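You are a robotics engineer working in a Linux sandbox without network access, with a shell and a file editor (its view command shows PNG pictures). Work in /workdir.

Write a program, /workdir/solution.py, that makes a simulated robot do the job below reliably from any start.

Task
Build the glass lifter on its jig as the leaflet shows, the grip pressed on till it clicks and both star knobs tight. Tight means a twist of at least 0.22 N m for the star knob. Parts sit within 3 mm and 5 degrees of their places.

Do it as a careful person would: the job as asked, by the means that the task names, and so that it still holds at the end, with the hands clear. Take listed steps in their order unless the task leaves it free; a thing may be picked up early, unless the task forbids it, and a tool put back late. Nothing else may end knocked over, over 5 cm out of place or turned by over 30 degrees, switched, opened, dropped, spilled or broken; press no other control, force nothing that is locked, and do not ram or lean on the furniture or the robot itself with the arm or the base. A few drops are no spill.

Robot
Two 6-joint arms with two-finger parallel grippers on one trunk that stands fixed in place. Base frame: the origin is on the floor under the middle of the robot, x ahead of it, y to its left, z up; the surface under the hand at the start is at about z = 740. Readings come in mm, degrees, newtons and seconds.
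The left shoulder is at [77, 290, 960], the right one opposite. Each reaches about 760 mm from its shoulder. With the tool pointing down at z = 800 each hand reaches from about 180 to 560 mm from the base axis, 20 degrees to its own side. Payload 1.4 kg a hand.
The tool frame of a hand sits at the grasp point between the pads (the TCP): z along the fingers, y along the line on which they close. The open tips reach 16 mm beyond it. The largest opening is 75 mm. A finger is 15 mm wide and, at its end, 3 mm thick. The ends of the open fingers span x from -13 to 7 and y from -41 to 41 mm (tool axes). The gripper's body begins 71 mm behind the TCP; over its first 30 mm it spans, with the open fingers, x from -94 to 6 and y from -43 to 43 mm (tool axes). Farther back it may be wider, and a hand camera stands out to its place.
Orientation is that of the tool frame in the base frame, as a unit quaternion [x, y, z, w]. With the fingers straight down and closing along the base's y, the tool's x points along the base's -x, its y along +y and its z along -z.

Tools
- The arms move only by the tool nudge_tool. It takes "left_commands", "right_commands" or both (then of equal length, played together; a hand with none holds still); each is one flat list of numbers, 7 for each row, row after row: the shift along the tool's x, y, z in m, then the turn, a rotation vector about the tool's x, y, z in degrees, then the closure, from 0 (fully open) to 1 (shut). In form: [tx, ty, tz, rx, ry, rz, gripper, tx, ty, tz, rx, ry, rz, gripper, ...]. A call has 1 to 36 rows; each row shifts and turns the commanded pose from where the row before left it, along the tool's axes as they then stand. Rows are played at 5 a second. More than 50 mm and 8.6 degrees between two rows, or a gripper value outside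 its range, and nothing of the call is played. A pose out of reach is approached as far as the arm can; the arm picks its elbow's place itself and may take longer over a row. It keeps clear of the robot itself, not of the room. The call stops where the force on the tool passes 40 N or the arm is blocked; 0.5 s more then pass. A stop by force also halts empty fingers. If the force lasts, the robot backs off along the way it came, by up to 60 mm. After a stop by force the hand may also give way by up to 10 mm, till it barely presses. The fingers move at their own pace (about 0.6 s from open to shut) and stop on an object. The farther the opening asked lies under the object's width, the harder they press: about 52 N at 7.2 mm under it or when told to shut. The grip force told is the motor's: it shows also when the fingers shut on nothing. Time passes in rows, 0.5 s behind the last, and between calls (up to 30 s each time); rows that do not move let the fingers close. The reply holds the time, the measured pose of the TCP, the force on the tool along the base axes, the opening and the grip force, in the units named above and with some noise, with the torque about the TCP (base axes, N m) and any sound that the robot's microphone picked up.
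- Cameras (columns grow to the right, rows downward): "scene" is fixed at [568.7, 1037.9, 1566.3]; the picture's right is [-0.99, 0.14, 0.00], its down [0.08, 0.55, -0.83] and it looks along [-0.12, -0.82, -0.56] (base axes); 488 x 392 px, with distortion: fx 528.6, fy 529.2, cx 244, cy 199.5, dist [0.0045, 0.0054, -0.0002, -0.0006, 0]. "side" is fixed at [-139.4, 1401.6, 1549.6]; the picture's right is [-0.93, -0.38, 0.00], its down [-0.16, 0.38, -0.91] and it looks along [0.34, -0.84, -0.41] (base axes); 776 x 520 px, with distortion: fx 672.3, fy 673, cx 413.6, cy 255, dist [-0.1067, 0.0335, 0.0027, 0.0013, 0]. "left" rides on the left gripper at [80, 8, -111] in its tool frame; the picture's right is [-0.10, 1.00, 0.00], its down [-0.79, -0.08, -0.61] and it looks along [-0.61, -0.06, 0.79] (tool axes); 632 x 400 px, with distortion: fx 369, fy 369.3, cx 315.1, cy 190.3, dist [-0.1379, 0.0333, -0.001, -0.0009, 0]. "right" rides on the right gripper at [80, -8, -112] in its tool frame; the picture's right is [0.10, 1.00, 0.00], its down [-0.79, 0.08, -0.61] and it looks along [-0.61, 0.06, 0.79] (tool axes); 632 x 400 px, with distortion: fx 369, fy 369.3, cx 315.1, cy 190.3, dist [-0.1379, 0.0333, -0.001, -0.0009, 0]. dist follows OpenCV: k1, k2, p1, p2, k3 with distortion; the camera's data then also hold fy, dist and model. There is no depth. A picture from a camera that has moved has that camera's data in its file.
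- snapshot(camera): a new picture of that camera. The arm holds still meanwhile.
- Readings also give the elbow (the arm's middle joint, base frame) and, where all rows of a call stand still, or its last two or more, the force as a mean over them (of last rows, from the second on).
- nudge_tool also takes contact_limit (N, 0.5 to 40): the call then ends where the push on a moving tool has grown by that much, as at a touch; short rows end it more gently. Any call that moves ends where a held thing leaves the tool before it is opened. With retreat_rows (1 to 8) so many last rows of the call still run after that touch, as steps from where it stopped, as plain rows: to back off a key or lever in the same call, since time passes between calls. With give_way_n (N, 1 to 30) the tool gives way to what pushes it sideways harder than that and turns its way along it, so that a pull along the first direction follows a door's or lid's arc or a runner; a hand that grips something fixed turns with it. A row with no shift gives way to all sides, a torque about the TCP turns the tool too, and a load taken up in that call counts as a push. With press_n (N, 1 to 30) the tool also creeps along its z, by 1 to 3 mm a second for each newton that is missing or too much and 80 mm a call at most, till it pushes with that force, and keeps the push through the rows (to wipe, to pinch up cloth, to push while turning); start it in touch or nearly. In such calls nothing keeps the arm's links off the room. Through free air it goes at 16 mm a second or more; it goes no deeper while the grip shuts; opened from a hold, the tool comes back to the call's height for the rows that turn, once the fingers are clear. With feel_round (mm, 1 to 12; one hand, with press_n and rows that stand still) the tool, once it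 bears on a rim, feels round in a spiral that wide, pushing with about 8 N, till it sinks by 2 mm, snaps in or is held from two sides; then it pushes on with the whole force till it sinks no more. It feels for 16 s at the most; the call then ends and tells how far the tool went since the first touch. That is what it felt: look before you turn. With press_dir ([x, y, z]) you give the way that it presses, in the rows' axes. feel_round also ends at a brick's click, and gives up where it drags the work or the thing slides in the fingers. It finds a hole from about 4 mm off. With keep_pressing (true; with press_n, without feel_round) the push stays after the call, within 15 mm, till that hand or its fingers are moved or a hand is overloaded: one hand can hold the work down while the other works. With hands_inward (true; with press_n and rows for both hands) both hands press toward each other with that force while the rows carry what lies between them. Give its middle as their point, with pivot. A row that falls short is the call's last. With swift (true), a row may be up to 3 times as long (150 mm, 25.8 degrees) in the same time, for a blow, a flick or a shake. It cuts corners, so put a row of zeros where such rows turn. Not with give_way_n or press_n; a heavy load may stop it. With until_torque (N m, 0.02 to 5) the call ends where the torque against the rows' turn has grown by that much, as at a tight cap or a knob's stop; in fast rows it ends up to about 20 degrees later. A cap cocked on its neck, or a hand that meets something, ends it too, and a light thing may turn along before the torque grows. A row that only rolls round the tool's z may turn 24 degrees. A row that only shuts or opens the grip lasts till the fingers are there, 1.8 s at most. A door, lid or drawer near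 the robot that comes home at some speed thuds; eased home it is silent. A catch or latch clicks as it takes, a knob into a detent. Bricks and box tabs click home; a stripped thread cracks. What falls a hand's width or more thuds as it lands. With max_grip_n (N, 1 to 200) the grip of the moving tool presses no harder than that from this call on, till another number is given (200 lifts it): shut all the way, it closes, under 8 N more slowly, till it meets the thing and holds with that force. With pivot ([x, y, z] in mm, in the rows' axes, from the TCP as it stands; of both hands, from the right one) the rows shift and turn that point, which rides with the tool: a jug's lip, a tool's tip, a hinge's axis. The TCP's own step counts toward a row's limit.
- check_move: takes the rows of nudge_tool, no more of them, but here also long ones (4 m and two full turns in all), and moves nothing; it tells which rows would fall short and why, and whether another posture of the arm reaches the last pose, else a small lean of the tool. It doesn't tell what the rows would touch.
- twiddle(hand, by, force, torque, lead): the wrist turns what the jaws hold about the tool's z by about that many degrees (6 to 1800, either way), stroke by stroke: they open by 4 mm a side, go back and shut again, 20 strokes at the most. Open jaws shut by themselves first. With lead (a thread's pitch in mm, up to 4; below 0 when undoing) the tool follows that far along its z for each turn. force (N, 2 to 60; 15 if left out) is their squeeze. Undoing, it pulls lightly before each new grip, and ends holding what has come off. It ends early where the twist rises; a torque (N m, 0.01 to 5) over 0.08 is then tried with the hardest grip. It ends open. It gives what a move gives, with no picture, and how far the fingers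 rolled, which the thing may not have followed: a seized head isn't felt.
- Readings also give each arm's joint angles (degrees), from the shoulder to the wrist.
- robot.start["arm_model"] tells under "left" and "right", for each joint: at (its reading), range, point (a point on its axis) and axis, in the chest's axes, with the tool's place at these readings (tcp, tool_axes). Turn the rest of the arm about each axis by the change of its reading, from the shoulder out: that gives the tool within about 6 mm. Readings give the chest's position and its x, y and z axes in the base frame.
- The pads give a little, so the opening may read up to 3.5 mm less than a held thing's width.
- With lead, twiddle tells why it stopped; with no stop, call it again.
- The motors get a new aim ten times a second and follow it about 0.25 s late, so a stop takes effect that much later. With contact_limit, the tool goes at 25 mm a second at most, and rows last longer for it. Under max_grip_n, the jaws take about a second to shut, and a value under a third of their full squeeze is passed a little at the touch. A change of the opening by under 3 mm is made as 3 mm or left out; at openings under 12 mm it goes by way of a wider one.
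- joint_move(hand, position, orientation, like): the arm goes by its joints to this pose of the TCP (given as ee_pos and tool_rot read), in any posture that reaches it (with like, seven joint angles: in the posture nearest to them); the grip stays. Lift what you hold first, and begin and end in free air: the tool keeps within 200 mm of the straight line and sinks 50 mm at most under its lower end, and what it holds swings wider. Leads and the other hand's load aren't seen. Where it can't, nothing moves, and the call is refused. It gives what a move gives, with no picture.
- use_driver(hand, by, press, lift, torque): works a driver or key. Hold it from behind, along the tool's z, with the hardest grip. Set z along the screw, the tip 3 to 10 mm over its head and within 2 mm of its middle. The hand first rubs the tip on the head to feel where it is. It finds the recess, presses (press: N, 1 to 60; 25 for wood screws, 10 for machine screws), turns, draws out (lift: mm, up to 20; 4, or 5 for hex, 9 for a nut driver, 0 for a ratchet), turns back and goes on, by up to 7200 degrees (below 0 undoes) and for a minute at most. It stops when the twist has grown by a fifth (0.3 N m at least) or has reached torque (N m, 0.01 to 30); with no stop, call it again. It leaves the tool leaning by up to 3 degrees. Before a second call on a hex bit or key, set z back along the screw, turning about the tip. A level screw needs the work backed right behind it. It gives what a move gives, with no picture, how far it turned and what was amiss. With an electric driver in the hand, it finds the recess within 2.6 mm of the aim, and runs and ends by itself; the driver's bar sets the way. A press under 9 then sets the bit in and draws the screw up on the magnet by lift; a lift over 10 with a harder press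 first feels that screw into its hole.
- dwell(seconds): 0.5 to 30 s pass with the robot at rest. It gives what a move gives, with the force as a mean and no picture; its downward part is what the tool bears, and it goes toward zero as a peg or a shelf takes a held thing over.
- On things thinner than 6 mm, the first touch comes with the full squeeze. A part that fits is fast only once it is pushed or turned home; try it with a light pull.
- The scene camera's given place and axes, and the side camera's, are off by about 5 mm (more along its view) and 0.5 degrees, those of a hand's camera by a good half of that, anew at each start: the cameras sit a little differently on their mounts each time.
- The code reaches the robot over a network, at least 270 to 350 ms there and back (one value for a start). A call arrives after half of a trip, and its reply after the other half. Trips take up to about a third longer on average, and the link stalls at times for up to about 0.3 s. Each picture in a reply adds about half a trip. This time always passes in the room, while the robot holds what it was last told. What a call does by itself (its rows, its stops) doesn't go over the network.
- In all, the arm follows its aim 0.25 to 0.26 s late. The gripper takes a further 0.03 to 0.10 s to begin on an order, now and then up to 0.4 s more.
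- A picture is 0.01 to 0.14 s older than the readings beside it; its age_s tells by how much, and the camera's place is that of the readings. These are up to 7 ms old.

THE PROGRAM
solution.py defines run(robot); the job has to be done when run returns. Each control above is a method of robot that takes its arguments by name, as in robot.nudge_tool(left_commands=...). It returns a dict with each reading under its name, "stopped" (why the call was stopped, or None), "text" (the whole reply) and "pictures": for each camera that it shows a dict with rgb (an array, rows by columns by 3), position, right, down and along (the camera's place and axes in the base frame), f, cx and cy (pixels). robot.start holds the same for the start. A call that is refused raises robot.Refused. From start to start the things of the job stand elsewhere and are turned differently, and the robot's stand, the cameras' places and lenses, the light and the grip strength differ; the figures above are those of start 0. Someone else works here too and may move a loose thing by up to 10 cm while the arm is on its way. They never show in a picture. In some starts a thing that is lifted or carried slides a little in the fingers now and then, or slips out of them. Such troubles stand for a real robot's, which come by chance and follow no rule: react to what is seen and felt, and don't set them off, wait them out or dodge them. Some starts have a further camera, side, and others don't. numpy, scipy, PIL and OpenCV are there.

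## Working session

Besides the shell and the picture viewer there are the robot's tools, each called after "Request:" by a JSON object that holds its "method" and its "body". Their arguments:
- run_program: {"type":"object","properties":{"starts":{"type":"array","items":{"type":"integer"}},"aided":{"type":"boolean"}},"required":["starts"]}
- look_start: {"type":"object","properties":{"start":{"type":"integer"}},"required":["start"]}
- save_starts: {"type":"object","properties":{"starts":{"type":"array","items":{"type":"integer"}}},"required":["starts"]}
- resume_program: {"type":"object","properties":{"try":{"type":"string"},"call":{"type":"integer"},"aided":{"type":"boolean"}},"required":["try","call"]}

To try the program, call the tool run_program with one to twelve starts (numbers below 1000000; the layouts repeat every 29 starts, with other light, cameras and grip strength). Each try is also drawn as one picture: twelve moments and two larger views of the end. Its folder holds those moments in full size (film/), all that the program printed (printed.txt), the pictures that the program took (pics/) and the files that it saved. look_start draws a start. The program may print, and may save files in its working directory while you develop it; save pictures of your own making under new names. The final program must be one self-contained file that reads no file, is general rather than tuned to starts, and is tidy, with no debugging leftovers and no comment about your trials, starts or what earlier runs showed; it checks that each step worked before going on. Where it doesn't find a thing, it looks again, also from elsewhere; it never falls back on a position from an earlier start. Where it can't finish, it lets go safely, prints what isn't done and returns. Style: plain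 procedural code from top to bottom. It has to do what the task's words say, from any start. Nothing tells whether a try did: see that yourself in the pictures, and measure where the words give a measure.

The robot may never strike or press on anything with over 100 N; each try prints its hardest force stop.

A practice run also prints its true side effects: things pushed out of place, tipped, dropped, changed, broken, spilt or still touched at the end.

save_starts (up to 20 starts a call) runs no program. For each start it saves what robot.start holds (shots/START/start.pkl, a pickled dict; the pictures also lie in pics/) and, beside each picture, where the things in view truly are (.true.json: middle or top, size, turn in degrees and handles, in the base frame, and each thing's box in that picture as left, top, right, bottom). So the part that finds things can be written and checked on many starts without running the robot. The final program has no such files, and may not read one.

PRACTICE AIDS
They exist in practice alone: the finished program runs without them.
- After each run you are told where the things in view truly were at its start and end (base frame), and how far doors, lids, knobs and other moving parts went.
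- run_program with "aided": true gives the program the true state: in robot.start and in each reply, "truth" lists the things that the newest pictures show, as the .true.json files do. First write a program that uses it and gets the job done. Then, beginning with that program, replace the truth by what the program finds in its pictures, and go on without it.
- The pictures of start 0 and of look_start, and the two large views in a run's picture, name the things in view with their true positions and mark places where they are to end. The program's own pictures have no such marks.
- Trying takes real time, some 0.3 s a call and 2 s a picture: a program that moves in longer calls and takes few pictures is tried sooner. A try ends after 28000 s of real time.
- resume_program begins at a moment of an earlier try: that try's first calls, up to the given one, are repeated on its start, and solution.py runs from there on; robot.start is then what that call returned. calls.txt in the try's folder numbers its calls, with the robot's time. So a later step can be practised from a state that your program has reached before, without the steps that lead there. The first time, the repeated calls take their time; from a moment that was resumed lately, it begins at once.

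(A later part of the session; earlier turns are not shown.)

```bash
cd /workdir && ls && wc -l src/*.py && cat src/85_build.py
```

```text
build.py
crop.py
crops.py
data.py
dev.py
e1.py
e2.py
e3.py
e4.py
e5.py
ed.py
kin.py
kin0.py
lg.sh
lib.py
lib0.py
lib2.py
m_a.py
m_b.py
m_c.py
m_d.py
m_e.py
m_r.py
m_survey.py
m_t.py
models.py
mont.py
mv.py
parts.py
pics
plot.py
replay.py
runs
shape.py
shots
solution.py
src
src_022
src_023
src_026
src_027
src_028
src_034
st.py
start0
t1.py
t10.py
t11.py
t12.py
t13.py
t14.py
t15.py
t16.py
t17.py
t18.py
t19.py
t2.py
t20.py
t21.py
t22.py
t23.py
t24.py
t25.py
t26.py
t27.py
t28.py
t3.py
t30.py
t31.py
t32.py
t33.py
t34.py
t35.py
t4.py
t40.py
t41.py
t42.py
t43.py
t44.py
t45.py
t46.py
t47.py
t48.py
t49.py
t5.py
t50.py
t51.py
t52.py
t53.py
t54.py
t55.py
t56.py
t57.py
t58.py
t6.py
t60.py
t61.py
t62.py
t63.py
t64.py
t65.py
t66.py
t67.py
t68.py
t7.py
t8.py
t9.py
tl.py
tmp
truth.py
vis.py
   224 src/10_base.py
   212 src/20_shapes.py
   170 src/30_motion.py
   239 src/40_vision.py
   190 src/50_find.py
   124 src/55_fallen.py
   126 src/57_stray.py
   287 src/60_plan.py
   148 src/70_look.py
   216 src/80_handle.py
   446 src/85_build.py
    60 src/90_run.py
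  2442 total
# ------------------------------------------------------------------ building

ENDS = dict(pad=(1, -1), spring=(1, -1), body=(0,), grip=(0,), knob=(1, -1))
# height: of the part's place above the jig; clear, entry: heights above that place, clear of what stands there and
# just before the close fit begins; press: the push that seats it, N; proud: how much higher a seated part may read;
# play: how far off its middle a seated part can be; feel: the steps, along and across, of a search for its place
FITTING = dict(pad=dict(height=0.0, clear=26, entry=7, press=4.0, proud=3.0, play=1.2, feel=(1.2, 1.5)),
               spring=dict(height=8.5, clear=54, entry=25, press=0.0, proud=5.0, play=1.5, feel=(1.5, 1.5)),
               body=dict(height=8.0, clear=56, entry=24, press=8.0, proud=6.0, play=1.2, feel=(3.2, 1.2)),
               grip=dict(height=47.2, clear=26, entry=8, press=4.0, proud=4.0, play=0.0, feel=(2.5, 1.2)),
               knob=dict(height=41.0, clear=28, entry=10, press=3.0, proud=3.0, play=0.7, feel=(1.3, 1.3)))
FEELING = (0, 0), (0, 0), (1, 0), (-1, 0), (0, 1), (0, -1), (2, 0), (-2, 0)
REST = dict(pad=0.0, spring=PAD_THICK, body=6.7, grip=46.7)
KNOB_SEAT = 33.0
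LOBE = SYMMETRY['knob']


def mounted(kind=None):
    """The parts on the jig, from left to right."""
    parts = [t for t in STATE['things'] if 'mounted' in t and kind in (None, t['kind'])]
    return sorted(parts, key=lambda t: -t['mounted'][0, 3])


def loose(kind=None):
    return [t for t in STATE['things'] if 'mounted' not in t and kind in (None, t['kind'])]


def set_mounted(thing, place):
    thing.update(mounted=place, pose=STATE['jig'] @ place)


def drawn_place(kind, end):
    """A part's place in the jig's frame as the leaflet draws it: the pads' tabs point outward."""
    return frame(rz(180 * (end < 0)), [end * SEAT, 0, FITTING[kind]['height']])


def place_of(kind, end):
    """A part's place in the jig's frame, going by where the parts under it truly stand."""
    place = drawn_place(kind, end)
    if kind != 'pad':
        left, right = (t['mounted'][:2, 3] for t in mounted('pad'))
        place[:3, :3] = rz(np.degrees(np.arctan2(*(left - right)[::-1])))
        place[:2, 3] = (left + right + end * (left - right)) / 2
    return place


def locate_work(h, p, hiding=()):
    """The jig's frame as this hand sees it from here; the parts on it count most, as they have some play.

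    Past the body or the grip in the hand little but the long edges shows: then earlier looks tell the place along them.
    """
    arm = ARM[h]
    camera = camera_pose(p)
    expected = inv(camera) @ STATE['jig'] @ shift([arm['along'], 0, 0])
    blockers = [(inv(camera) @ thing['pose'], SHAPE[thing['kind']]) for thing in hiding]
    if arm['held']:
        blockers.append((inv(arm['mount']) @ arm['in hand'], SHAPE[arm['held']['kind']]))
    along = dict(body=0.3, grip=0.8).get(arm['held'] and arm['held']['kind'], 3)
    parts = [moved(t['mounted'], SHAPE[t['kind']]) for t in mounted()]
    whole = join(SHAPE['jig'], PINS, *parts)
    whole['edges'][:, WEIGHT] /= np.maximum(1, np.linalg.norm(apply(expected, whole['edges'][:, POINT]), axis=1) / 260) ** 2
    m = max((fit(p, expected, whole, [along, 3, 1.5, 0.5, 0.5, 0.7], expected @ shift([0, aside, 0]), reaches, None, blockers)
             for aside, reaches in ((0, (12, 6, 3, 2.5)), (0, (5, 3, 2.5)), (-4, (6, 3, 2.5)), (4, (6, 3, 2.5)))),
            key=lambda tried: tried['score'])
    log(h, 'jig', untwist(inv(STATE['jig']) @ camera @ m['T']), m['score'], m['count'])  #D
    if m['score'] < 0.45 or m['count'] < 35:
        show('nojig', p, m)  #D
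        return camera @ expected
    arm['along'] += 0.25 * np.clip((inv(expected) @ m['T'])[0, 3], -3, 3)
    if len(parts) > 1:
        work, tool = join(*parts), apply(inv(camera @ m['T']), tool_pose(h)[:3, 3])
        work['edges'][:, WEIGHT] /= 1 + (np.linalg.norm(work['edges'][:, :2] - tool[:2], axis=1) / 80) ** 2
        close = fit(p, m['T'], work, [1, 1, 0.1, 0.05, 0.05, 0.2], None, (4, 2.5), None, blockers)
        log(h, 'work', untwist(inv(m['T']) @ close['T']), close['score'], close['count'])  #D
        m = close if close['score'] > 0.5 and close['count'] > 30 else m
    show('jig', p, m, STATE.get('last held') if arm['held'] else None)  #D
    return camera @ m['T']


def way_in(h, place):
    """The poses through which the held part goes into its place.

    A pad dips its inner side between two pins first. The grip has hardly any play between the shoulders: one end dips
    in first and slides up to its shoulder.
    """
    kind = ARM[h]['held']['kind']
    if kind == 'pad':
        return [place @ frame(ry(-5), [4.5, 0, 5.5]), place @ frame(ry(-5), [-1.5, 0, 5]), place @ shift([-0.7, 0, 0])]
    if kind != 'grip':
        return [place]
    ways = [[place @ frame(ry(6 * s), [-4 * s, 0, 11]), place @ frame(ry(6 * s), [3 * s, 0, 11]),
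             place @ shift([3 * s, 0, 4]), place @ shift([0.5 * s, 0, 0])] for s in (1, -1)]
    tools = [[STATE['jig'] @ way[0] @ frame(rz(a)) @ inv(ARM[h]['in hand']) for a in (0, 180)] for way in ways]
    return ways[int(np.argmin([min(strain(h, [T]) + (180 - lean_of(T)) / 40 for T in pair) for pair in tools]))]


def bring(h, place):
    """Brings the held part to just above a place on the jig. Gives the tool's pose for that place."""
    arm = ARM[h]
    clear, entry = (FITTING[arm['held']['kind']][key] for key in ('clear', 'entry'))
    place = place @ best_turn(h, STATE['jig'] @ place)
    goal = STATE['jig'] @ place @ inv(arm['in hand'])
    travel(h, raised(goal, clear))
    for look in range(5):
        p = snapshot(h)
        check_hold(h, p)
        goal = locate_work(h, p) @ place @ inv(arm['in hand'])
        point = arm['in hand'][:3, 3]
        error = error_of(h, raised(goal, entry), point)
        log(h, 'bring', look, error)  #D
        if look == 0:
            go_straight(h, raised(goal, clear), 4)
            go_straight(h, raised(goal, entry + 2), 5)
        elif np.abs(error / [0.9, 0.9, 3.5, 2, 2, 2]).max() < 0.4 + 0.3 * look:
            break
        else:
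            settle(h, raised(goal, entry), point, (0.5, 2.5, 1.2, 0.4 if arm['held']['kind'] == 'body' else 1.0), 6)
    return goal


def insert(h, way, goal):
    """Lowers the held part into its place. Gives whether it went all the way down."""
    arm = ARM[h]
    fitting = FITTING[arm['held']['kind']]
    to_tool = inv(STATE['jig'] @ way[0]) @ goal
    arm['press'] = 0.5
    for place in way:
        goal = STATE['jig'] @ place @ to_tool
        go_straight(h, goal, 2.0)
        log(h, 'insert', error_of(h, goal, arm['in hand'][:3, 3]), STATE['reply'][h + '_force'])  #D
    if fitting['press']:
        bear(h, fitting['press'])
    log(h, 'pressed', error_of(h, goal, arm['in hand'][:3, 3]), STATE['reply'][h + '_force'])  #D
    return error_of(h, goal, arm['in hand'][:3, 3])[2] > -fitting['proud']


def overlook(h):
    """A picture of the whole jig, taken across it."""
    options = [(backed_off(STATE['jig'] @ pointing([0, 0, 30], turn - 90, pitch), 125), abs(turn) / 20 + pitch / 30)
               for turn in (0, 15, -15, 30, -30) for pitch in (0, 10, 20, 30)]
    travel(h, min(options, key=lambda option: pose_cost(h, option[0], option[0], 0, ()) + option[1])[0], 0.0)
    return snapshot(h)


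def inspect(h, p, thing, place):
    """Looks whether a part sits in its place, and notes where it is. Near its place, a part lies low and level only if
    it has gone in."""
    kind = thing['kind']
    fitting, work = FITTING[kind], locate_work(h, p, [thing])
    if kind == 'spring':
        place = frame(place[:3, :3], [*place[:2, 3], PAD_THICK])
    expected = work @ nearest_turn(kind, place, inv(work) @ thing['pose'])
    level = (0.5, 0.3) if kind == 'spring' else (3, 2)
    turns, others = TURNS['knob'] if kind == 'knob' else (), neighbours(p, thing)
    m = max((match_part(p, kind, expected, level, search, turns, None, others) for search in (1.5, 5)), key=lambda tried: tried['score'])
    if kind == 'pad' and tab_count(m) < -4:
        m = judge(p, thing, kind, m['pose'], FLAT, 3.0)
    show('placed', p, m)  #D
    off = untwist(inv(nearest_turn(kind, work @ place, m['pose'])) @ m['pose'])
    log(kind, 'placed', off.round(1), m['score'], m['count'])  #D
    if m['score'] < (0.42 if kind == 'spring' else 0.5):
        return False
    thing['pose'] = m['pose']
    lean = np.hypot(*off[3:5] / dict(knob=(6, 6), grip=(9, 3.5)).get(kind, (3.5, 3.5)))
    if np.hypot(*off[:2]) > 4.5 or off[2] > fitting['proud'] or lean > 1 or (kind != 'knob' and abs(off[5]) > 4):
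        return False
    seen = inv(work) @ m['pose']
    aside = np.clip(seen[:2, 3] - place[:2, 3], -fitting['play'], fitting['play'])
    turn = nearest_turn(kind, place, seen) if kind in ('spring', 'grip') else seen
    set_mounted(thing, frame(rz(yaw_of(turn)), [*place[:2, 3] + aside, REST.get(kind, seen[2, 3])]))
    if kind == 'body':
        middle = nearest_turn(kind, thing['mounted'], np.eye(4)) @ shift([0, 0, -thing['mounted'][2, 3]])
        for pad, spring, end in zip(mounted('pad'), mounted('spring'), ENDS['pad']):
            set_mounted(pad, middle @ drawn_place('pad', end))
            set_mounted(spring, raised(pad['mounted'], PAD_THICK))
    return True


def gauge(h, place):
    """Rests the held knob on the stud, beside its hole. The height at which it stops tells by how much the camera
    misjudges its distance; gives the place, corrected for that."""
    arm = ARM[h]
    beside = shift([7 * np.sign(place[0, 3]), 0, 0]) @ place
    goal = bring(h, beside)
    insert(h, [beside], goal)
    higher = place[2, 3] - STUD_TOP - error_of(h, goal, arm['in hand'][:3, 3])[2]
    ray = (inv(STATE['jig']) @ goal)[:3, :3] @ unit(arm['in hand'][:3, 3] - arm['mount'][:3, 3])
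    log(h, 'gauge', higher, ray)  #D
    arm['press'] = 0.0
    go_straight(h, raised(goal, FITTING['knob']['clear']), 5)
    return shift(ray * np.clip(higher / ray[2], -4, 4)) @ place


def put(h, place):
    """Fits the held part into its place and checks it. Gives whether it sits there."""
    arm = ARM[h]
    thing = arm['held']
    fitting, way = FITTING[thing['kind']], way_in(h, gauge(h, place) if thing['kind'] == 'knob' else place)
    for step in FEELING:
        shifted = [shift([*np.multiply(step, fitting['feel']), 0]) @ T for T in way]
        goal = bring(h, shifted[0])
        if insert(h, shifted, goal):
            release(h)
            return inspect(h, overlook(h) if thing['kind'] in ('body', 'grip') else snapshot(h), thing, place)
        arm['press'] = 0.0
        go_straight(h, raised(goal, fitting['clear']), 5)
    lay_aside(h)
    return False


def recover(h):
    """Deals with a part that has slipped: sets it down if it still hangs in the fingers, and finds it again."""
    arm = ARM[h]
    thing, trail = arm['held'], arm['trail']
    say('slipped', thing['kind'], arm['width'], trail[-1], tool_pose(h)[:3, 3])  #D
    checkpoint('slip%d' % len(STATE['robot'].calls))  #D
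    show('slip', snapshot(h))  #D
    while arm['held']:
        likely = np.linspace(trail[-1], tool_pose(h)[:3, 3], 8)
        arm.update({'hold width': arm['width'], 'press': 0.0, 'hold score': None})
        try:
            if arm['width'] < 2.5:
                let_go(h, 0.0, raised(tool_pose(h), 40))
                search(thing, likely)
                say('found', thing['kind'], thing['pose'][:3, 3], lean_of(thing['pose']))  #D
            else:
                go_straight(h, raised(tool_pose(h), 25), 5)
                p = snapshot(h)
                m = fit_held(h, p)
                show('awry', p, m)  #D
                say('awry', untwist(arm['mount'] @ m['T'] @ inv(arm['first in hand'])), m['score'])  #D
                arm['in hand'] = arm['mount'] @ m['T'] if m['score'] > 0.5 else arm['in hand']
                lay_aside(h)
        except Slipped:
            continue


def distance_out(thing):
    return min(np.linalg.norm(thing['pose'][:2, 3] - shoulder(h)[:2]) for h in HANDS)


def carry(h, thing, grasp, stop=None, place=None):
    """Takes a part to a stop on the table, else to its place on the jig, else aside. Gives whether it is mounted."""
    try:
        if not take(h, thing, grasp):
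            thing['misses'] = thing.get('misses', 0) + 1
            if thing['misses'] % 5 == 0 and family(thing['kind']) in AREA:
                examine(thing, thing['pose'][:3, 3])
            return False
        if stop is not None:
            set_down(h, stop @ best_turn(h, stop) @ inv(ARM[h]['in hand']))
        elif place is not None:
            thing['bound for'] = STATE['jig'] @ place
            return put(h, place)
        else:
            lay_aside(h)
    except Slipped:
        recover(h)
    except Failed as reason:
        say('carry failed:', reason)  #D
        if not ARM[h]['held']:
            raise
        recover(h)
    return False


def make_room(thing):
    """Helps a part that no hand can take: draws it to a better place, or else puts its nearest loose neighbour aside."""
    plan = plan_rake(thing)
    if plan[0] < np.inf:
        return rake(thing, plan)
    for other in sorted(loose(), key=lambda t: apart(t['pose'], thing['pose']))[1:]:
        gap = np.linalg.norm(apply(other['pose'], load_points(other['kind']))[:, :2] - thing['pose'][:2, 3], axis=1).min()
        _, h, grasp = best_move(other, None, True)
        if gap < 90 and h is not None:
            return carry(h, other, grasp)
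    raise Failed('a %s lies out of reach' % family(thing['kind']))


def set_right(thing):
    """Takes up a part that has fallen over, or lies on the jig, and stands it on the table."""
    cost, h, grasp = best_move(thing, None, True)
    log('set right', thing['kind'], cost, h, h and 180 - lean_of(grasp))  #D
    if h is None:
        make_room(thing)
    else:
        carry(h, thing, grasp)


def gather():
    """Brings those parts nearer that could hardly be taken once the first ones stand on the jig."""
    for thing in sorted(STATE['things'], key=distance_out):
        kind = family(thing['kind'])
        goal = STATE['jig'] @ drawn_place(kind, ENDS[kind][0] * np.sign(thing['pose'][1, 3] - STATE['jig'][1, 3]))
        earlier = [dict(kind=other, pose=STATE['jig'] @ drawn_place(other, end))
                   for other in list(ENDS)[:list(ENDS).index(kind)] for end in ENDS[other]]
        for _ in range(5):
            STATE['things'] += earlier
            later = min(hold_costs(h, thing, thing['pose'], True)[:, np.array(PITCHES) <= 40].min() for h in HANDS)
            del STATE['things'][len(STATE['things']) - len(earlier):]
            if later < 3.5 or distance_out(thing) < 480 or not earlier or thing['kind'] in LYING:
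                break
            stops = [frame(goal[:3, :3] if kind == 'body' else rz(yaw_of(thing['pose']) + turn), [*place, TABLE])
                     for place in free_spots(thing, goal) for turn in ((0, 45, -45) if kind == 'grip' else (0,))]
            cost, h, grasp, stop = min([(*best_move(thing, stop, False), stop) for stop in stops]
                                       + [(np.inf, None, None, None)], key=lambda plan: plan[0])
            log('gather', kind, distance_out(thing), later, cost, h)  #D
            plan = plan_rake(thing) if cost > 5.5 else [np.inf]
            if plan[0] < (-0.5 if h else np.inf):
                rake(thing, plan)
            elif h is None:
                break
            else:
                carry(h, thing, grasp, stop)


def mount(kind):
    """Puts one more part of a kind in its place, righting, regripping or drawing it nearer as needed. Gives the part."""
    for _ in range(24):
        astray = [t for t in loose() if t['kind'] in LYING or (t['kind'] != kind and on_jig(t['pose']))]
        if astray:
            set_right(astray[0])
            continue
        taken = [np.sign(round(t['mounted'][0, 3] / SEAT)) for t in mounted(kind)]
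        pairs = zip(sorted(loose(kind), key=lambda t: -t['pose'][1, 3]), [e for e in ENDS[kind] if e not in taken])
        thing, end = min(pairs, key=lambda pair: distance_out(pair[0]))
        place = place_of(kind, end)
        cost, h, grasp, stop = plan_move(thing, STATE['jig'] @ place)
        log('plan', kind, end, cost, h, h and 180 - lean_of(grasp), stop is not None)  #D
        if h is None:
            make_room(thing)
        elif carry(h, thing, grasp, stop, place):
            return thing
    raise Failed('a %s does not go into its place' % kind)


def press_home(grip):
    """Presses on the grip with shut fingers until it clicks."""
    for along in (0, 22, -22):
        poses = [grip['mounted'] @ pointing([along, 0, GRIP_TOP + 7 * abs(np.sin(np.radians(pitch)))], turn, pitch)
                 @ shift([1, 0, -16]) for pitch in PITCHES for turn in range(0, 360, 45)]
        options = [(h, T, STATE['jig'] @ T) for h in HANDS for T in poses]
        h, place, goal = min(options, key=lambda o: pose_cost(o[0], raised(o[2], 3), raised(o[2], 30), 6, [grip])
                             + ((172 - lean_of(o[1])) / 15) ** 2)
        travel(h, raised(goal, 25), 6.0)
        goal = locate_work(h, snapshot(h)) @ place
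        go_straight(h, raised(goal, 6), 4)
        settle(h, raised(goal, 6), [0, 0, 16], (1.5, 3, 4, 4), 4)
        STATE['heard'], ARM[h]['press'] = '', 0.5
        go_straight(h, goal, 2.5)
        for force in (6, 14, 22, 28, 33, 38, 42):
            stopped = bear(h, force, 2)['stopped']
            log(h, 'press', force, error_of(h, goal, [0, 0, 16]), STATE['reply'][h + '_force'], STATE['heard'])  #D
            clicked = 'snap' in STATE['heard'] or 'click' in STATE['heard']
            if clicked or stopped or np.hypot(*error_of(h, goal, [0, 0, 16])[:2]) > 8:
                break
        bear(h, 0.0, 4)
        go_straight(h, raised(goal, 40), 6)
        if clicked:
            return
    raise Failed('the grip does not click')


def plan_strokes(knob):
    """Plans how to turn a knob: hand, pitch, the hand's turn at the start of a stroke, and the stroke."""
    best, turns = (-np.inf,), np.arange(540, -180, -6)
    for h, pitch in itertools.product(HANDS, PITCHES[:6]):
        poses = [shift(knob['pose'][:3, 3] - 3 * UP) @ grasp_pose('knob', turn, pitch, 0) for turn in turns[:60]]
        easy = [pose_cost(h, T, backed_off(T, 15), 54, [knob]) < 3.6 for T in poses] * 2
        for first in range(60):
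            room = 6 * (np.argmin(easy[first:first + 40] + [False]) - 1)
            stroke = LOBE * (np.floor((room - 12) / LOBE - 0.5) + 0.5)
            if stroke > 0:
                best = max(best, (stroke + 0.2 * room - 1.5 * pitch, h, pitch, turns[first] - (room - stroke) / 2, stroke))
    if len(best) == 1:
        raise Failed('a knob cannot be turned from any side')
    return best[1:]


def swing(h, centre, pitch, first, last, sink=0.0):
    """Turns the hand about a knob's axis, from one turn to another."""
    n = 2 + int(abs(last - first) / 5)
    path = [joints_for(h, shift(centre - s * UP) @ grasp_pose('knob', turn, pitch, 0), 8)
            for turn, s in zip(np.linspace(first, last, n), np.linspace(0, sink, n))]
    if any(q is None for q in path):
        raise Failed('a knob is out of reach')
    return follow(h, path[1:], 31)


def tighten(h):
    """Twists the knob in the fingers with a set torque. Gives whether it stands against that."""
    arm = ARM[h]
    set_fingers(h, 0.0, 6, max_grip_n=200)
    start, torque = yaw_of(tool_pose(h)), 0.5
    for _ in range(14):
        before = yaw_of(tool_pose(h))
        reply = play(h, [neutral(h, arm['q']) + give(h, arm['q'], np.zeros(3), [0, 0, -torque])] * 4)
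        step, felt = wrap(before - yaw_of(tool_pose(h))), reply[h + '_ft_torque'][2]
        log(h, 'tighten', torque, step, felt, arm['width'])  #D
        tight = felt > 0.6 and step < 2.5
        if tight or wrap(start - yaw_of(tool_pose(h))) > 35:
            break
        torque = min(torque + 0.15, 1.25)
    bear(h, 0.0, 2)
    return tight


def screw_down(knob):
    """Runs a knob down its stud with light strokes, in which the fingers slip at the seat, and then tightens it."""
    h, pitch, first, stroke = plan_strokes(knob)
    log('strokes', h, pitch, first, stroke)  #D
    arm, grasp, wide = ARM[h], grasp_pose('knob', first, pitch, 0), GRASP['knob']['width'] + 12
    travel(h, raised(shift(knob['pose'][:3, 3]) @ grasp, 30), wide)
    due, tight = None, False
    for count in range(int(10 * 360 / stroke)):
        p = snapshot(h)
        work = locate_work(h, p)
        m = match_part(p, 'knob', work @ knob['mounted'], (1.5, 1), 4, TURNS['knob'], None, neighbours(p, knob))
        show('knob', p, m)  #D
        seen = inv(work) @ m['pose']
        if m['score'] > 0.55:
            set_mounted(knob, frame(rz(yaw_of(seen)), seen[:3, 3]))
        centre = apply(work, knob['mounted'][:3, 3])
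        lag = 0.0 if due is None else wrap(yaw_of(knob['mounted']) - due, LOBE)
        log(h, 'knob', count, seen[:3, 3], lag, m['score'])  #D
        due = yaw_of(knob['mounted']) - stroke
        if count == 0:
            go_straight(h, shift(centre) @ grasp, 5)
        settle(h, shift(centre) @ grasp, [0, 0, 10], (1.5, 1.5, 3, 4), 4)
        if abs(lag) > 8 and knob['mounted'][2, 3] < KNOB_SEAT + 2.5:
            tight, due = tighten(h), None
        else:
            set_fingers(h, 0.0, 6, max_grip_n=12)
            arm['press'] = 1.5
            reply = swing(h, centre, pitch, first, first - stroke, 1.25 * stroke / 360)
            log(h, 'stroke', arm['width'], reply[h + '_ft_torque'][2], reply[h + '_force'], error_of(h, shift(centre) @ grasp_pose('knob', first - stroke, pitch, 0), [0, 0, 10]))  #D
            arm['press'] = 0.0
        play(h, [neutral(h, arm['q'])] * 3, [wide] * 3)
        if tight:
            let_go(h, wide, raised(tool_pose(h), 58))
            return
        swing(h, centre, pitch, first - wrap(first - yaw_of(tool_pose(h)) - 180 - 90) - 90, first)
    let_go(h, wide, raised(tool_pose(h), 58))
    raise Failed('a knob does not come tight')
```

```bash
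cd /workdir && cat src/10_base.py src/30_motion.py
```

```text
"""Builds the glass lifter on its jig: pads, springs, body, grip, star knobs.

Units are mm and degrees; poses are 4x4 matrices. The world frame is the base frame, levelled on the jig.
"""
import itertools

import cv2
import numpy as np
from scipy import ndimage
from scipy.spatial import ConvexHull
from scipy.spatial.transform import Rotation

HANDS = ('left', 'right')
SIDE = {'left': 1.0, 'right': -1.0}
OTHER = {'left': 'right', 'right': 'left'}
TABLE = 740.0
JIG_TOP = 752.0
LEVEL_DOUBT = 3.0
OPEN = 75.0

STATE = {}
ARM = {}


class Failed(Exception):
    """A step could not be completed."""


class Slipped(Exception):
    """The held part has left the fingers, or has shifted too far in them."""


# ------------------------------------------------------------------ poses

FLIP = np.diag([-1.0, 1.0, -1.0])
UP = np.array([0.0, 0.0, 1.0])


def rx(a):
    c, s = np.cos(np.radians(a)), np.sin(np.radians(a))
    return np.array([[1, 0, 0], [0, c, -s], [0, s, c]])


def ry(a):
    c, s = np.cos(np.radians(a)), np.sin(np.radians(a))
    return np.array([[c, 0, s], [0, 1, 0], [-s, 0, c]])


def rz(a):
    c, s = np.cos(np.radians(a)), np.sin(np.radians(a))
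    return np.array([[c, -s, 0], [s, c, 0], [0, 0, 1]])


def rotm(v):
    return cv2.Rodrigues(np.radians(np.asarray(v, float)))[0]


def rotvec(R):
    return np.degrees(Rotation.from_matrix(R).as_rotvec())


def frame(R, p=0.0):
    T = np.eye(4)
    T[:3, :3], T[:3, 3] = R, p
    return T


def shift(p):
    return frame(np.eye(3), p)


def inv(T):
    return frame(T[:3, :3].T, -T[:3, :3].T @ T[:3, 3])


def apply(T, X):
    return np.asarray(X, float) @ T[:3, :3].T + T[:3, 3]


def twist(d):
    return frame(rotm(d[3:]), d[:3])


def untwist(T):
    return np.r_[T[:3, 3], rotvec(T[:3, :3])]


def adjoint(T):
    """Maps a small shift and turn given in the frame T to the frame that T is given in."""
    R = T[:3, :3]
    return np.block([[R, np.radians(np.cross(T[:3, 3], R.T).T)], [np.zeros((3, 3)), R]])


def unit(v):
    return v / (np.linalg.norm(v, axis=-1, keepdims=True) + 1e-12)


def yaw_of(T):
    return np.degrees(np.arctan2(T[1, 0], T[0, 0]))


def lean_of(T):
    return np.degrees(np.arccos(np.clip(T[2, 2], -1, 1)))


def wrap(a, period=360.0):
    return (a + period / 2) % period - period / 2


def apart(A, B):
    """Level distance between two poses."""
    return np.hypot(*(A[:2, 3] - B[:2, 3]))


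def pointing(p, yaw=0.0, pitch=0.0):
    """A tool pose: fingers down, the camera looking along yaw, the tips pitched that way."""
    return frame(rz(yaw) @ ry(-pitch) @ FLIP, p)


def between(A, B, s):
    return frame(A[:3, :3] @ rotm(s * rotvec(A[:3, :3].T @ B[:3, :3])), A[:3, 3] + s * (B[:3, 3] - A[:3, 3]))


# ------------------------------------------------------------------ arm model

LOW = np.array([-140.0, -80.0, -58.0, -172.0, -80.0, -112.0])
HIGH = np.array([140.0, 110.0, 80.0, -8.0, 80.0, 112.0])
LEEWAY = np.array([1.0, 1.0, 2.2, 1.0, 1.0, 1.0])
TCP_OFFSET = np.array([-44.0, 0.0, -166.3])
LINK_MASS = np.array([1.4, 1.0, 0.45, 0.35, 0.8])
SAG = np.array([0.0, 0.06, 0.25, 0.55, 0.5, 0.0])
PLAY = np.array([0.17, 0.09, 0.04, 0.08, 0.12, 0.07])


def shoulder(h):
    return np.array([60.0, 300.0 * SIDE[h], 960.0])


def chain(h, a):
    """Joint places, joint axes and tool pose of the ideal arm."""
    R1 = rz(a[0])
    R2 = R1 @ ry(a[1])
    R3 = R2 @ ry(a[2])
    R4 = R3 @ ry(a[3])
    R5 = R4 @ rx(a[4])
    R6 = R5 @ rz(a[5])
    places = np.cumsum([shoulder(h), 20 * R1[:, 0], 264 * R2[:, 2], R3 @ [245, 0, 60], -74 * R4[:, 2], np.zeros(3)], 0)
    axes = np.array([UP, R1[:, 1], R1[:, 1], R1[:, 1], R4[:, 0], R5[:, 2]])
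    return places, axes, frame(R6 @ FLIP, places[5] + R6 @ TCP_OFFSET)


def forward(h, a):
    return chain(h, a)[2]


def backward(h, T):
    """Joint angles of the ideal arm for a tool pose, or None."""
    R = T[:3, :3] @ FLIP
    wrist = T[:3, 3] - R @ TCP_OFFSET - shoulder(h)
    a1 = np.degrees(np.arctan2(wrist[1], wrist[0]))
    M = rz(-a1) @ R
    pitch, a5, a6 = np.degrees([np.arctan2(M[0, 2], M[2, 2]), np.arcsin(-M[1, 2]), np.arctan2(M[1, 0], M[1, 1])])
    u = rz(-a1) @ wrist + ry(pitch) @ [0, 0, 74] - [20, 0, 0]
    fore = np.hypot(245, 60)
    cosine = (u @ u - 264 ** 2 - fore ** 2) / (2 * 264 * fore)
    if abs(cosine) > 1:
        return None
    bend = np.arccos(cosine)
    a2 = np.degrees(np.arctan2(u[0], u[2]) - np.arctan2(fore * np.sin(bend), 264 + fore * cosine))
    a3 = np.degrees(bend - np.arctan2(245, 60))
    return np.array([a1, a2, a3, pitch - a2 - a3, a5, a6])


def levers(places, axes, point):
    """Shift of a point (mm) and turn (degrees) for one degree about each axis."""
    return np.vstack([np.radians(np.cross(axes, point - places).T), axes.T])


def gravity(h, q):
    """Torque of the arm's own weight on each joint, N m."""
    P, A, T = chain(h, q)
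    middles = np.array([(P[1] + P[2]) / 2, (P[2] + P[3]) / 2, (P[3] + P[4]) / 2, P[4], apply(T, [-35, 0, -100])])
    arms = np.cross(middles[None] - P[:, None], -9.81e-3 * UP) * LINK_MASS[None, :, None]
    return ((arms * A[:, None]).sum(2) * np.triu(np.ones((6, 5)), -1)).sum(1)


def read_joints(reply, h):
    """Joint angles, sharpened with the finer readings of the tool and the elbow."""
    r = np.array(reply[h + '_joint angles'])[[0, 1, 3, 4, 5, 6]] - [0, 0, 90, 90, 90, 0]
    q = r * [-SIDE[h], 1, 1, 1, SIDE[h], SIDE[h]]
    P, A, T = chain(h, q)
    R = Rotation.from_quat(reply[h + '_tool_rot']).as_matrix()
    rows = np.vstack([np.eye(6), levers(P, A, T[:3, 3]), levers(P, A, P[2])[:3] * [1, 1, 0, 0, 0, 0]])
    gaps = np.r_[np.zeros(6), reply[h + '_ee_pos'] - T[:3, 3], rotvec(R @ T[:3, :3].T), reply[h + '_elbow'] - P[2]]
    noise = np.repeat([0.03, 0.03, 0.1, 0.06, 0.15], 3)
    return q + np.linalg.lstsq(rows / noise[:, None], gaps / noise, rcond=None)[0]


def footing(h):
    """How the arm's base truly stands, as a correction in the world frame."""
    return shift(shoulder(h)) @ twist(ARM[h]['errors'][6:]) @ shift(-shoulder(h))


def true_chain(h, link):
    P, A, T = chain(h, link + ARM[h]['errors'][:6] + SAG * gravity(h, link))
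    B = footing(h)
    return apply(B, P), A @ B[:3, :3].T, B @ T


def tool_pose(h):
    return true_chain(h, ARM[h]['link'])[2]


def joints_for(h, T, slack=0.0):
    """Joint readings that bring the true tool to a pose, or None if that is out of range."""
    a = backward(h, inv(footing(h)) @ T)
    if a is None:
        return None
    q = a - ARM[h]['errors'][:6]
    if (q < LOW - slack * LEEWAY).any() or (q > HIGH + slack).any():
        return None
    return q - SAG * gravity(h, q)


# ------------------------------------------------------------------ moving the soft arm

STIFFNESS = np.radians([80.0, 80.0, 80.0, 10.0, 10.0, 10.0])
FRICTION = np.array([0.5, 1.7, 1.1, 1.2, 1.05, 1.0])
BREAKAWAY = np.array([0.8, 1.8, 1.05, 1.2, 1.3, 1.0])
BIAS = np.array([0.0, -0.3, -0.3, 0.1, 0.0, 0.0])
JOINTS = np.arange(6)
JOINT_SETS = np.array(list(itertools.product((False, True), repeat=6)))


def note(reply):
    """Takes in the readings of a reply. The links follow the motors with a little play."""
    for h in HANDS:
        arm = ARM[h]
        arm['q'] = read_joints(reply, h)
        arm['link'] = np.clip(arm.get('link', arm['q']), arm['q'] - PLAY, arm['q'] + PLAY)
        arm['width'] = reply[h + '_width']
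    STATE['reply'] = reply
    STATE['heard'] += str(reply.get('heard') or '')
    return reply


def give(h, q, force, torque=(0, 0, 0)):
    """How far the aim must lead the joints for the tool to exert a force and a torque (N, N m)."""
    P, A, T = chain(h, q)
    return (np.cross(A, T[:3, 3] - P) @ force / 1000 + A @ np.asarray(torque, float)) / STIFFNESS


def neutral(h, q):
    """The aim at which friction holds each joint in the middle of its band, under the load and the push wanted."""
    return q + ARM[h]['drag'].mean(0) + give(h, q, (ARM[h]['weight'] - ARM[h]['press']) * UP)


def play(h, aims, widths=None, **options):
    """Sends a list of joint aims as rows."""
    arm = ARM[h]
    widths = [arm['asked']] * len(aims) if widths is None else widths
    aims, widths = list(aims), list(widths)
    for k in range(len(aims))[::-1]:
        last = aims[k - 1] if k else arm['aim']
        step = untwist(inv(forward(h, last)) @ forward(h, aims[k]))
        n = int(max(np.linalg.norm(step[:3]) / 42, np.linalg.norm(step[3:]) / 7.6)) + 1
        aims[k:k + 1], widths[k:k + 1] = np.linspace(last, aims[k], n + 1)[1:], [widths[k]] * n
    poses = [forward(h, a) for a in (arm['aim'], *aims)]
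    rows = [[*(untwist(inv(A) @ B) / [1000, 1000, 1000, 1, 1, 1]), 1 - w / OPEN]
            for A, B, w in zip(poses, poses[1:], widths)]
    for first in range(0, len(rows), 36):
        chunk = rows[first:first + 36]
        reply = note(STATE['robot'].nudge_tool(**{h + '_commands': np.ravel(chunk).tolist()}, **options))
        arm['aim'], arm['asked'] = aims[first + len(chunk) - 1], widths[first + len(chunk) - 1]
        if reply['stopped']:
            log(h, 'stopped:', reply['stopped'])  #D
            anchor(h)
        if arm['held'] and abs(arm['width'] - arm['hold width']) > 3:
            raise Slipped(h)
        if reply['stopped']:
            break
    return reply


def anchor(h):
    """Sets the aim to a known value where the arm stands, after a call that moved it by itself."""
    arm = ARM[h]
    aim = neutral(h, arm['q'])
    T = forward(h, aim)
    like = np.insert(aim * [-SIDE[h], 1, 1, 1, SIDE[h], SIDE[h]] + [0, 0, 90, 90, 90, 0], 2, 0)
    note(STATE['robot'].joint_move(hand=h, position=T[:3, 3].tolist(), like=like.tolist(),
                                   orientation=Rotation.from_matrix(T[:3, :3]).as_quat().tolist()))
    arm['aim'] = aim


def paced(h, path, pace):
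    """Spreads rows along a joint path, about pace mm each, easing in and out."""
    path = np.array(path)
    moves = np.array([untwist(inv(forward(h, a)) @ forward(h, b)) for a, b in zip(path, path[1:])])
    steps = np.max([np.linalg.norm(moves[:, :3], axis=1), 4.5 * np.linalg.norm(moves[:, 3:], axis=1),
                    4.5 * np.abs(np.diff(path, axis=0)).max(1)], 0)
    length = np.r_[0, np.cumsum(steps + 1e-6)]
    n = int(np.ceil(length[-1] / pace)) + 2
    speed = np.minimum(np.minimum(np.arange(n) + 0.7, np.arange(n)[::-1] + 0.4), 2.5)
    at = np.cumsum(speed) / speed.sum() * length[-1]
    return np.column_stack([np.interp(at, length, path[:, j]) for j in JOINTS])


def follow(h, path, pace=25.0, width=None):
    """Runs along a joint path, leading each joint by its friction, and learns that friction."""
    arm = ARM[h]
    stops = paced(h, [arm['q'], *path], pace)
    way = np.diff(np.vstack([arm['q'], stops]), axis=0)
    way = np.clip(way / np.linalg.norm(way, axis=1)[:, None].clip(1e-6) * 25, -1, 1)
    band = (arm['drag'][1] - arm['drag'][0]) / 2
    aims = [neutral(h, q) + band * w for q, w in zip(stops, way)]
    aims += [aims[-1]] * 2 + [neutral(h, stops[-1])]
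    moved_far = np.abs(stops[-1] - stops[max(0, len(stops) - 7)]) > 1.0
    reply = play(h, aims, None if width is None else [width] * len(aims))
    miss = arm['q'] - stops[-1]
    if not arm['press'] and not reply['stopped'] and np.abs(miss).max() < 1.5:
        arm['drag'][(way[-1] > 0).astype(int), JOINTS] -= 0.5 * miss * (moved_far & (np.abs(way[-1]) == 1))
    log(h, 'follow miss', miss, way[-1].round(1), len(aims))  #D
    return reply


def go_straight(h, goal, pace=8.0, width=None):
    """Moves the tool straight toward a pose, as far as the arm reaches."""
    start, path = tool_pose(h), [ARM[h]['q']]
    for s in np.linspace(0, 1, 2 + int(np.abs(untwist(inv(start) @ goal)).max() / 6)):
        q = joints_for(h, between(start, goal, s), 5)
        path += [] if q is None else [q]
    lead = PLAY * np.clip((path[-1] - path[-2:][0]) / 0.05, -1, 1)
    return follow(h, [q + lead for q in path[2:] or path[-1:]], pace, width)


def pulse(h, step):
    """Moves joints by small steps: a short push past their friction, then back to rest."""
    arm = ARM[h]
    before, way = arm['q'], np.sign(step)
    side = (way > 0).astype(int)
    push = np.abs(step) + arm['breakaway'][side, JOINTS]
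    out = neutral(h, before) + way * push
    play(h, [out, out, neutral(h, before + step)])
    gone = (arm['q'] - before) * way
    change = np.where(gone > 0.03, 0.6 * (np.abs(step) - gone), np.minimum(np.abs(step), 0.15) + 0.08)
    arm['breakaway'][side, JOINTS] += np.clip(change, -0.4, 0.4) * np.abs(way)
    arm['breakaway'] = np.clip(arm['breakaway'], 0.3 * BREAKAWAY, BREAKAWAY + 1.0)
    log(h, 'pulse', step, '->', arm['q'] - before)  #D


def error_of(h, goal, point):
    """What a point of the tool, and the tool's turn, still lack to a pose (world axes)."""
    T = tool_pose(h)
    return np.r_[apply(goal, point) - apply(T, point), rotvec(goal[:3, :3] @ T[:3, :3].T)]


def settle(h, goal, point, within, tries=10):
    """Pulses the tool onto a pose. within: the allowed level, height, lean and turn errors at the tool's point."""
    arm = ARM[h]
    allowed = np.array(within, float)[[0, 0, 1, 2, 2, 3]]
    for _ in range(tries):
        error = error_of(h, goal, point) / allowed
        if error @ error < 1:
            break
        places, axes, T = true_chain(h, arm['link'])
        J = levers(places, axes, apply(T, point)) / allowed[:, None]
        options = []
        for used in JOINT_SETS[1:]:
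            K = J * used
            scatter = (K * K).sum(0)
            step = np.linalg.solve(K.T @ K + np.diag(0.05 * scatter + 1e-3), K.T @ error)
            options.append((((K @ step - error) ** 2).sum() + scatter @ (0.1 ** 2 + 0.05 * step ** 2), step))
        expected, step = min(options, key=lambda option: option[0])
        if expected > error @ error - 0.4:
            break
        step = np.where(np.abs(step) > 0.01, arm['link'] + step + PLAY * np.sign(step) - arm['q'], 0)
        pulse(h, np.clip(step, -2.5, 2.5))


def bear(h, force, rows=3):
    """Presses down with a force in N from where the tool stands, and keeps that push in the moves that follow."""
    arm = ARM[h]
    arm['press'] = force
    aim = neutral(h, arm['q'])
    return play(h, [arm['aim'] + s * (aim - arm['aim']) for s in np.minimum(np.arange(1, rows + 3) / rows, 1)])


def set_fingers(h, width, rows, **options):
    """Opens or shuts the fingers while the arm rests."""
    play(h, [ARM[h]['aim']] * rows, [width] * rows, **options)
    return ARM[h]['width']
```

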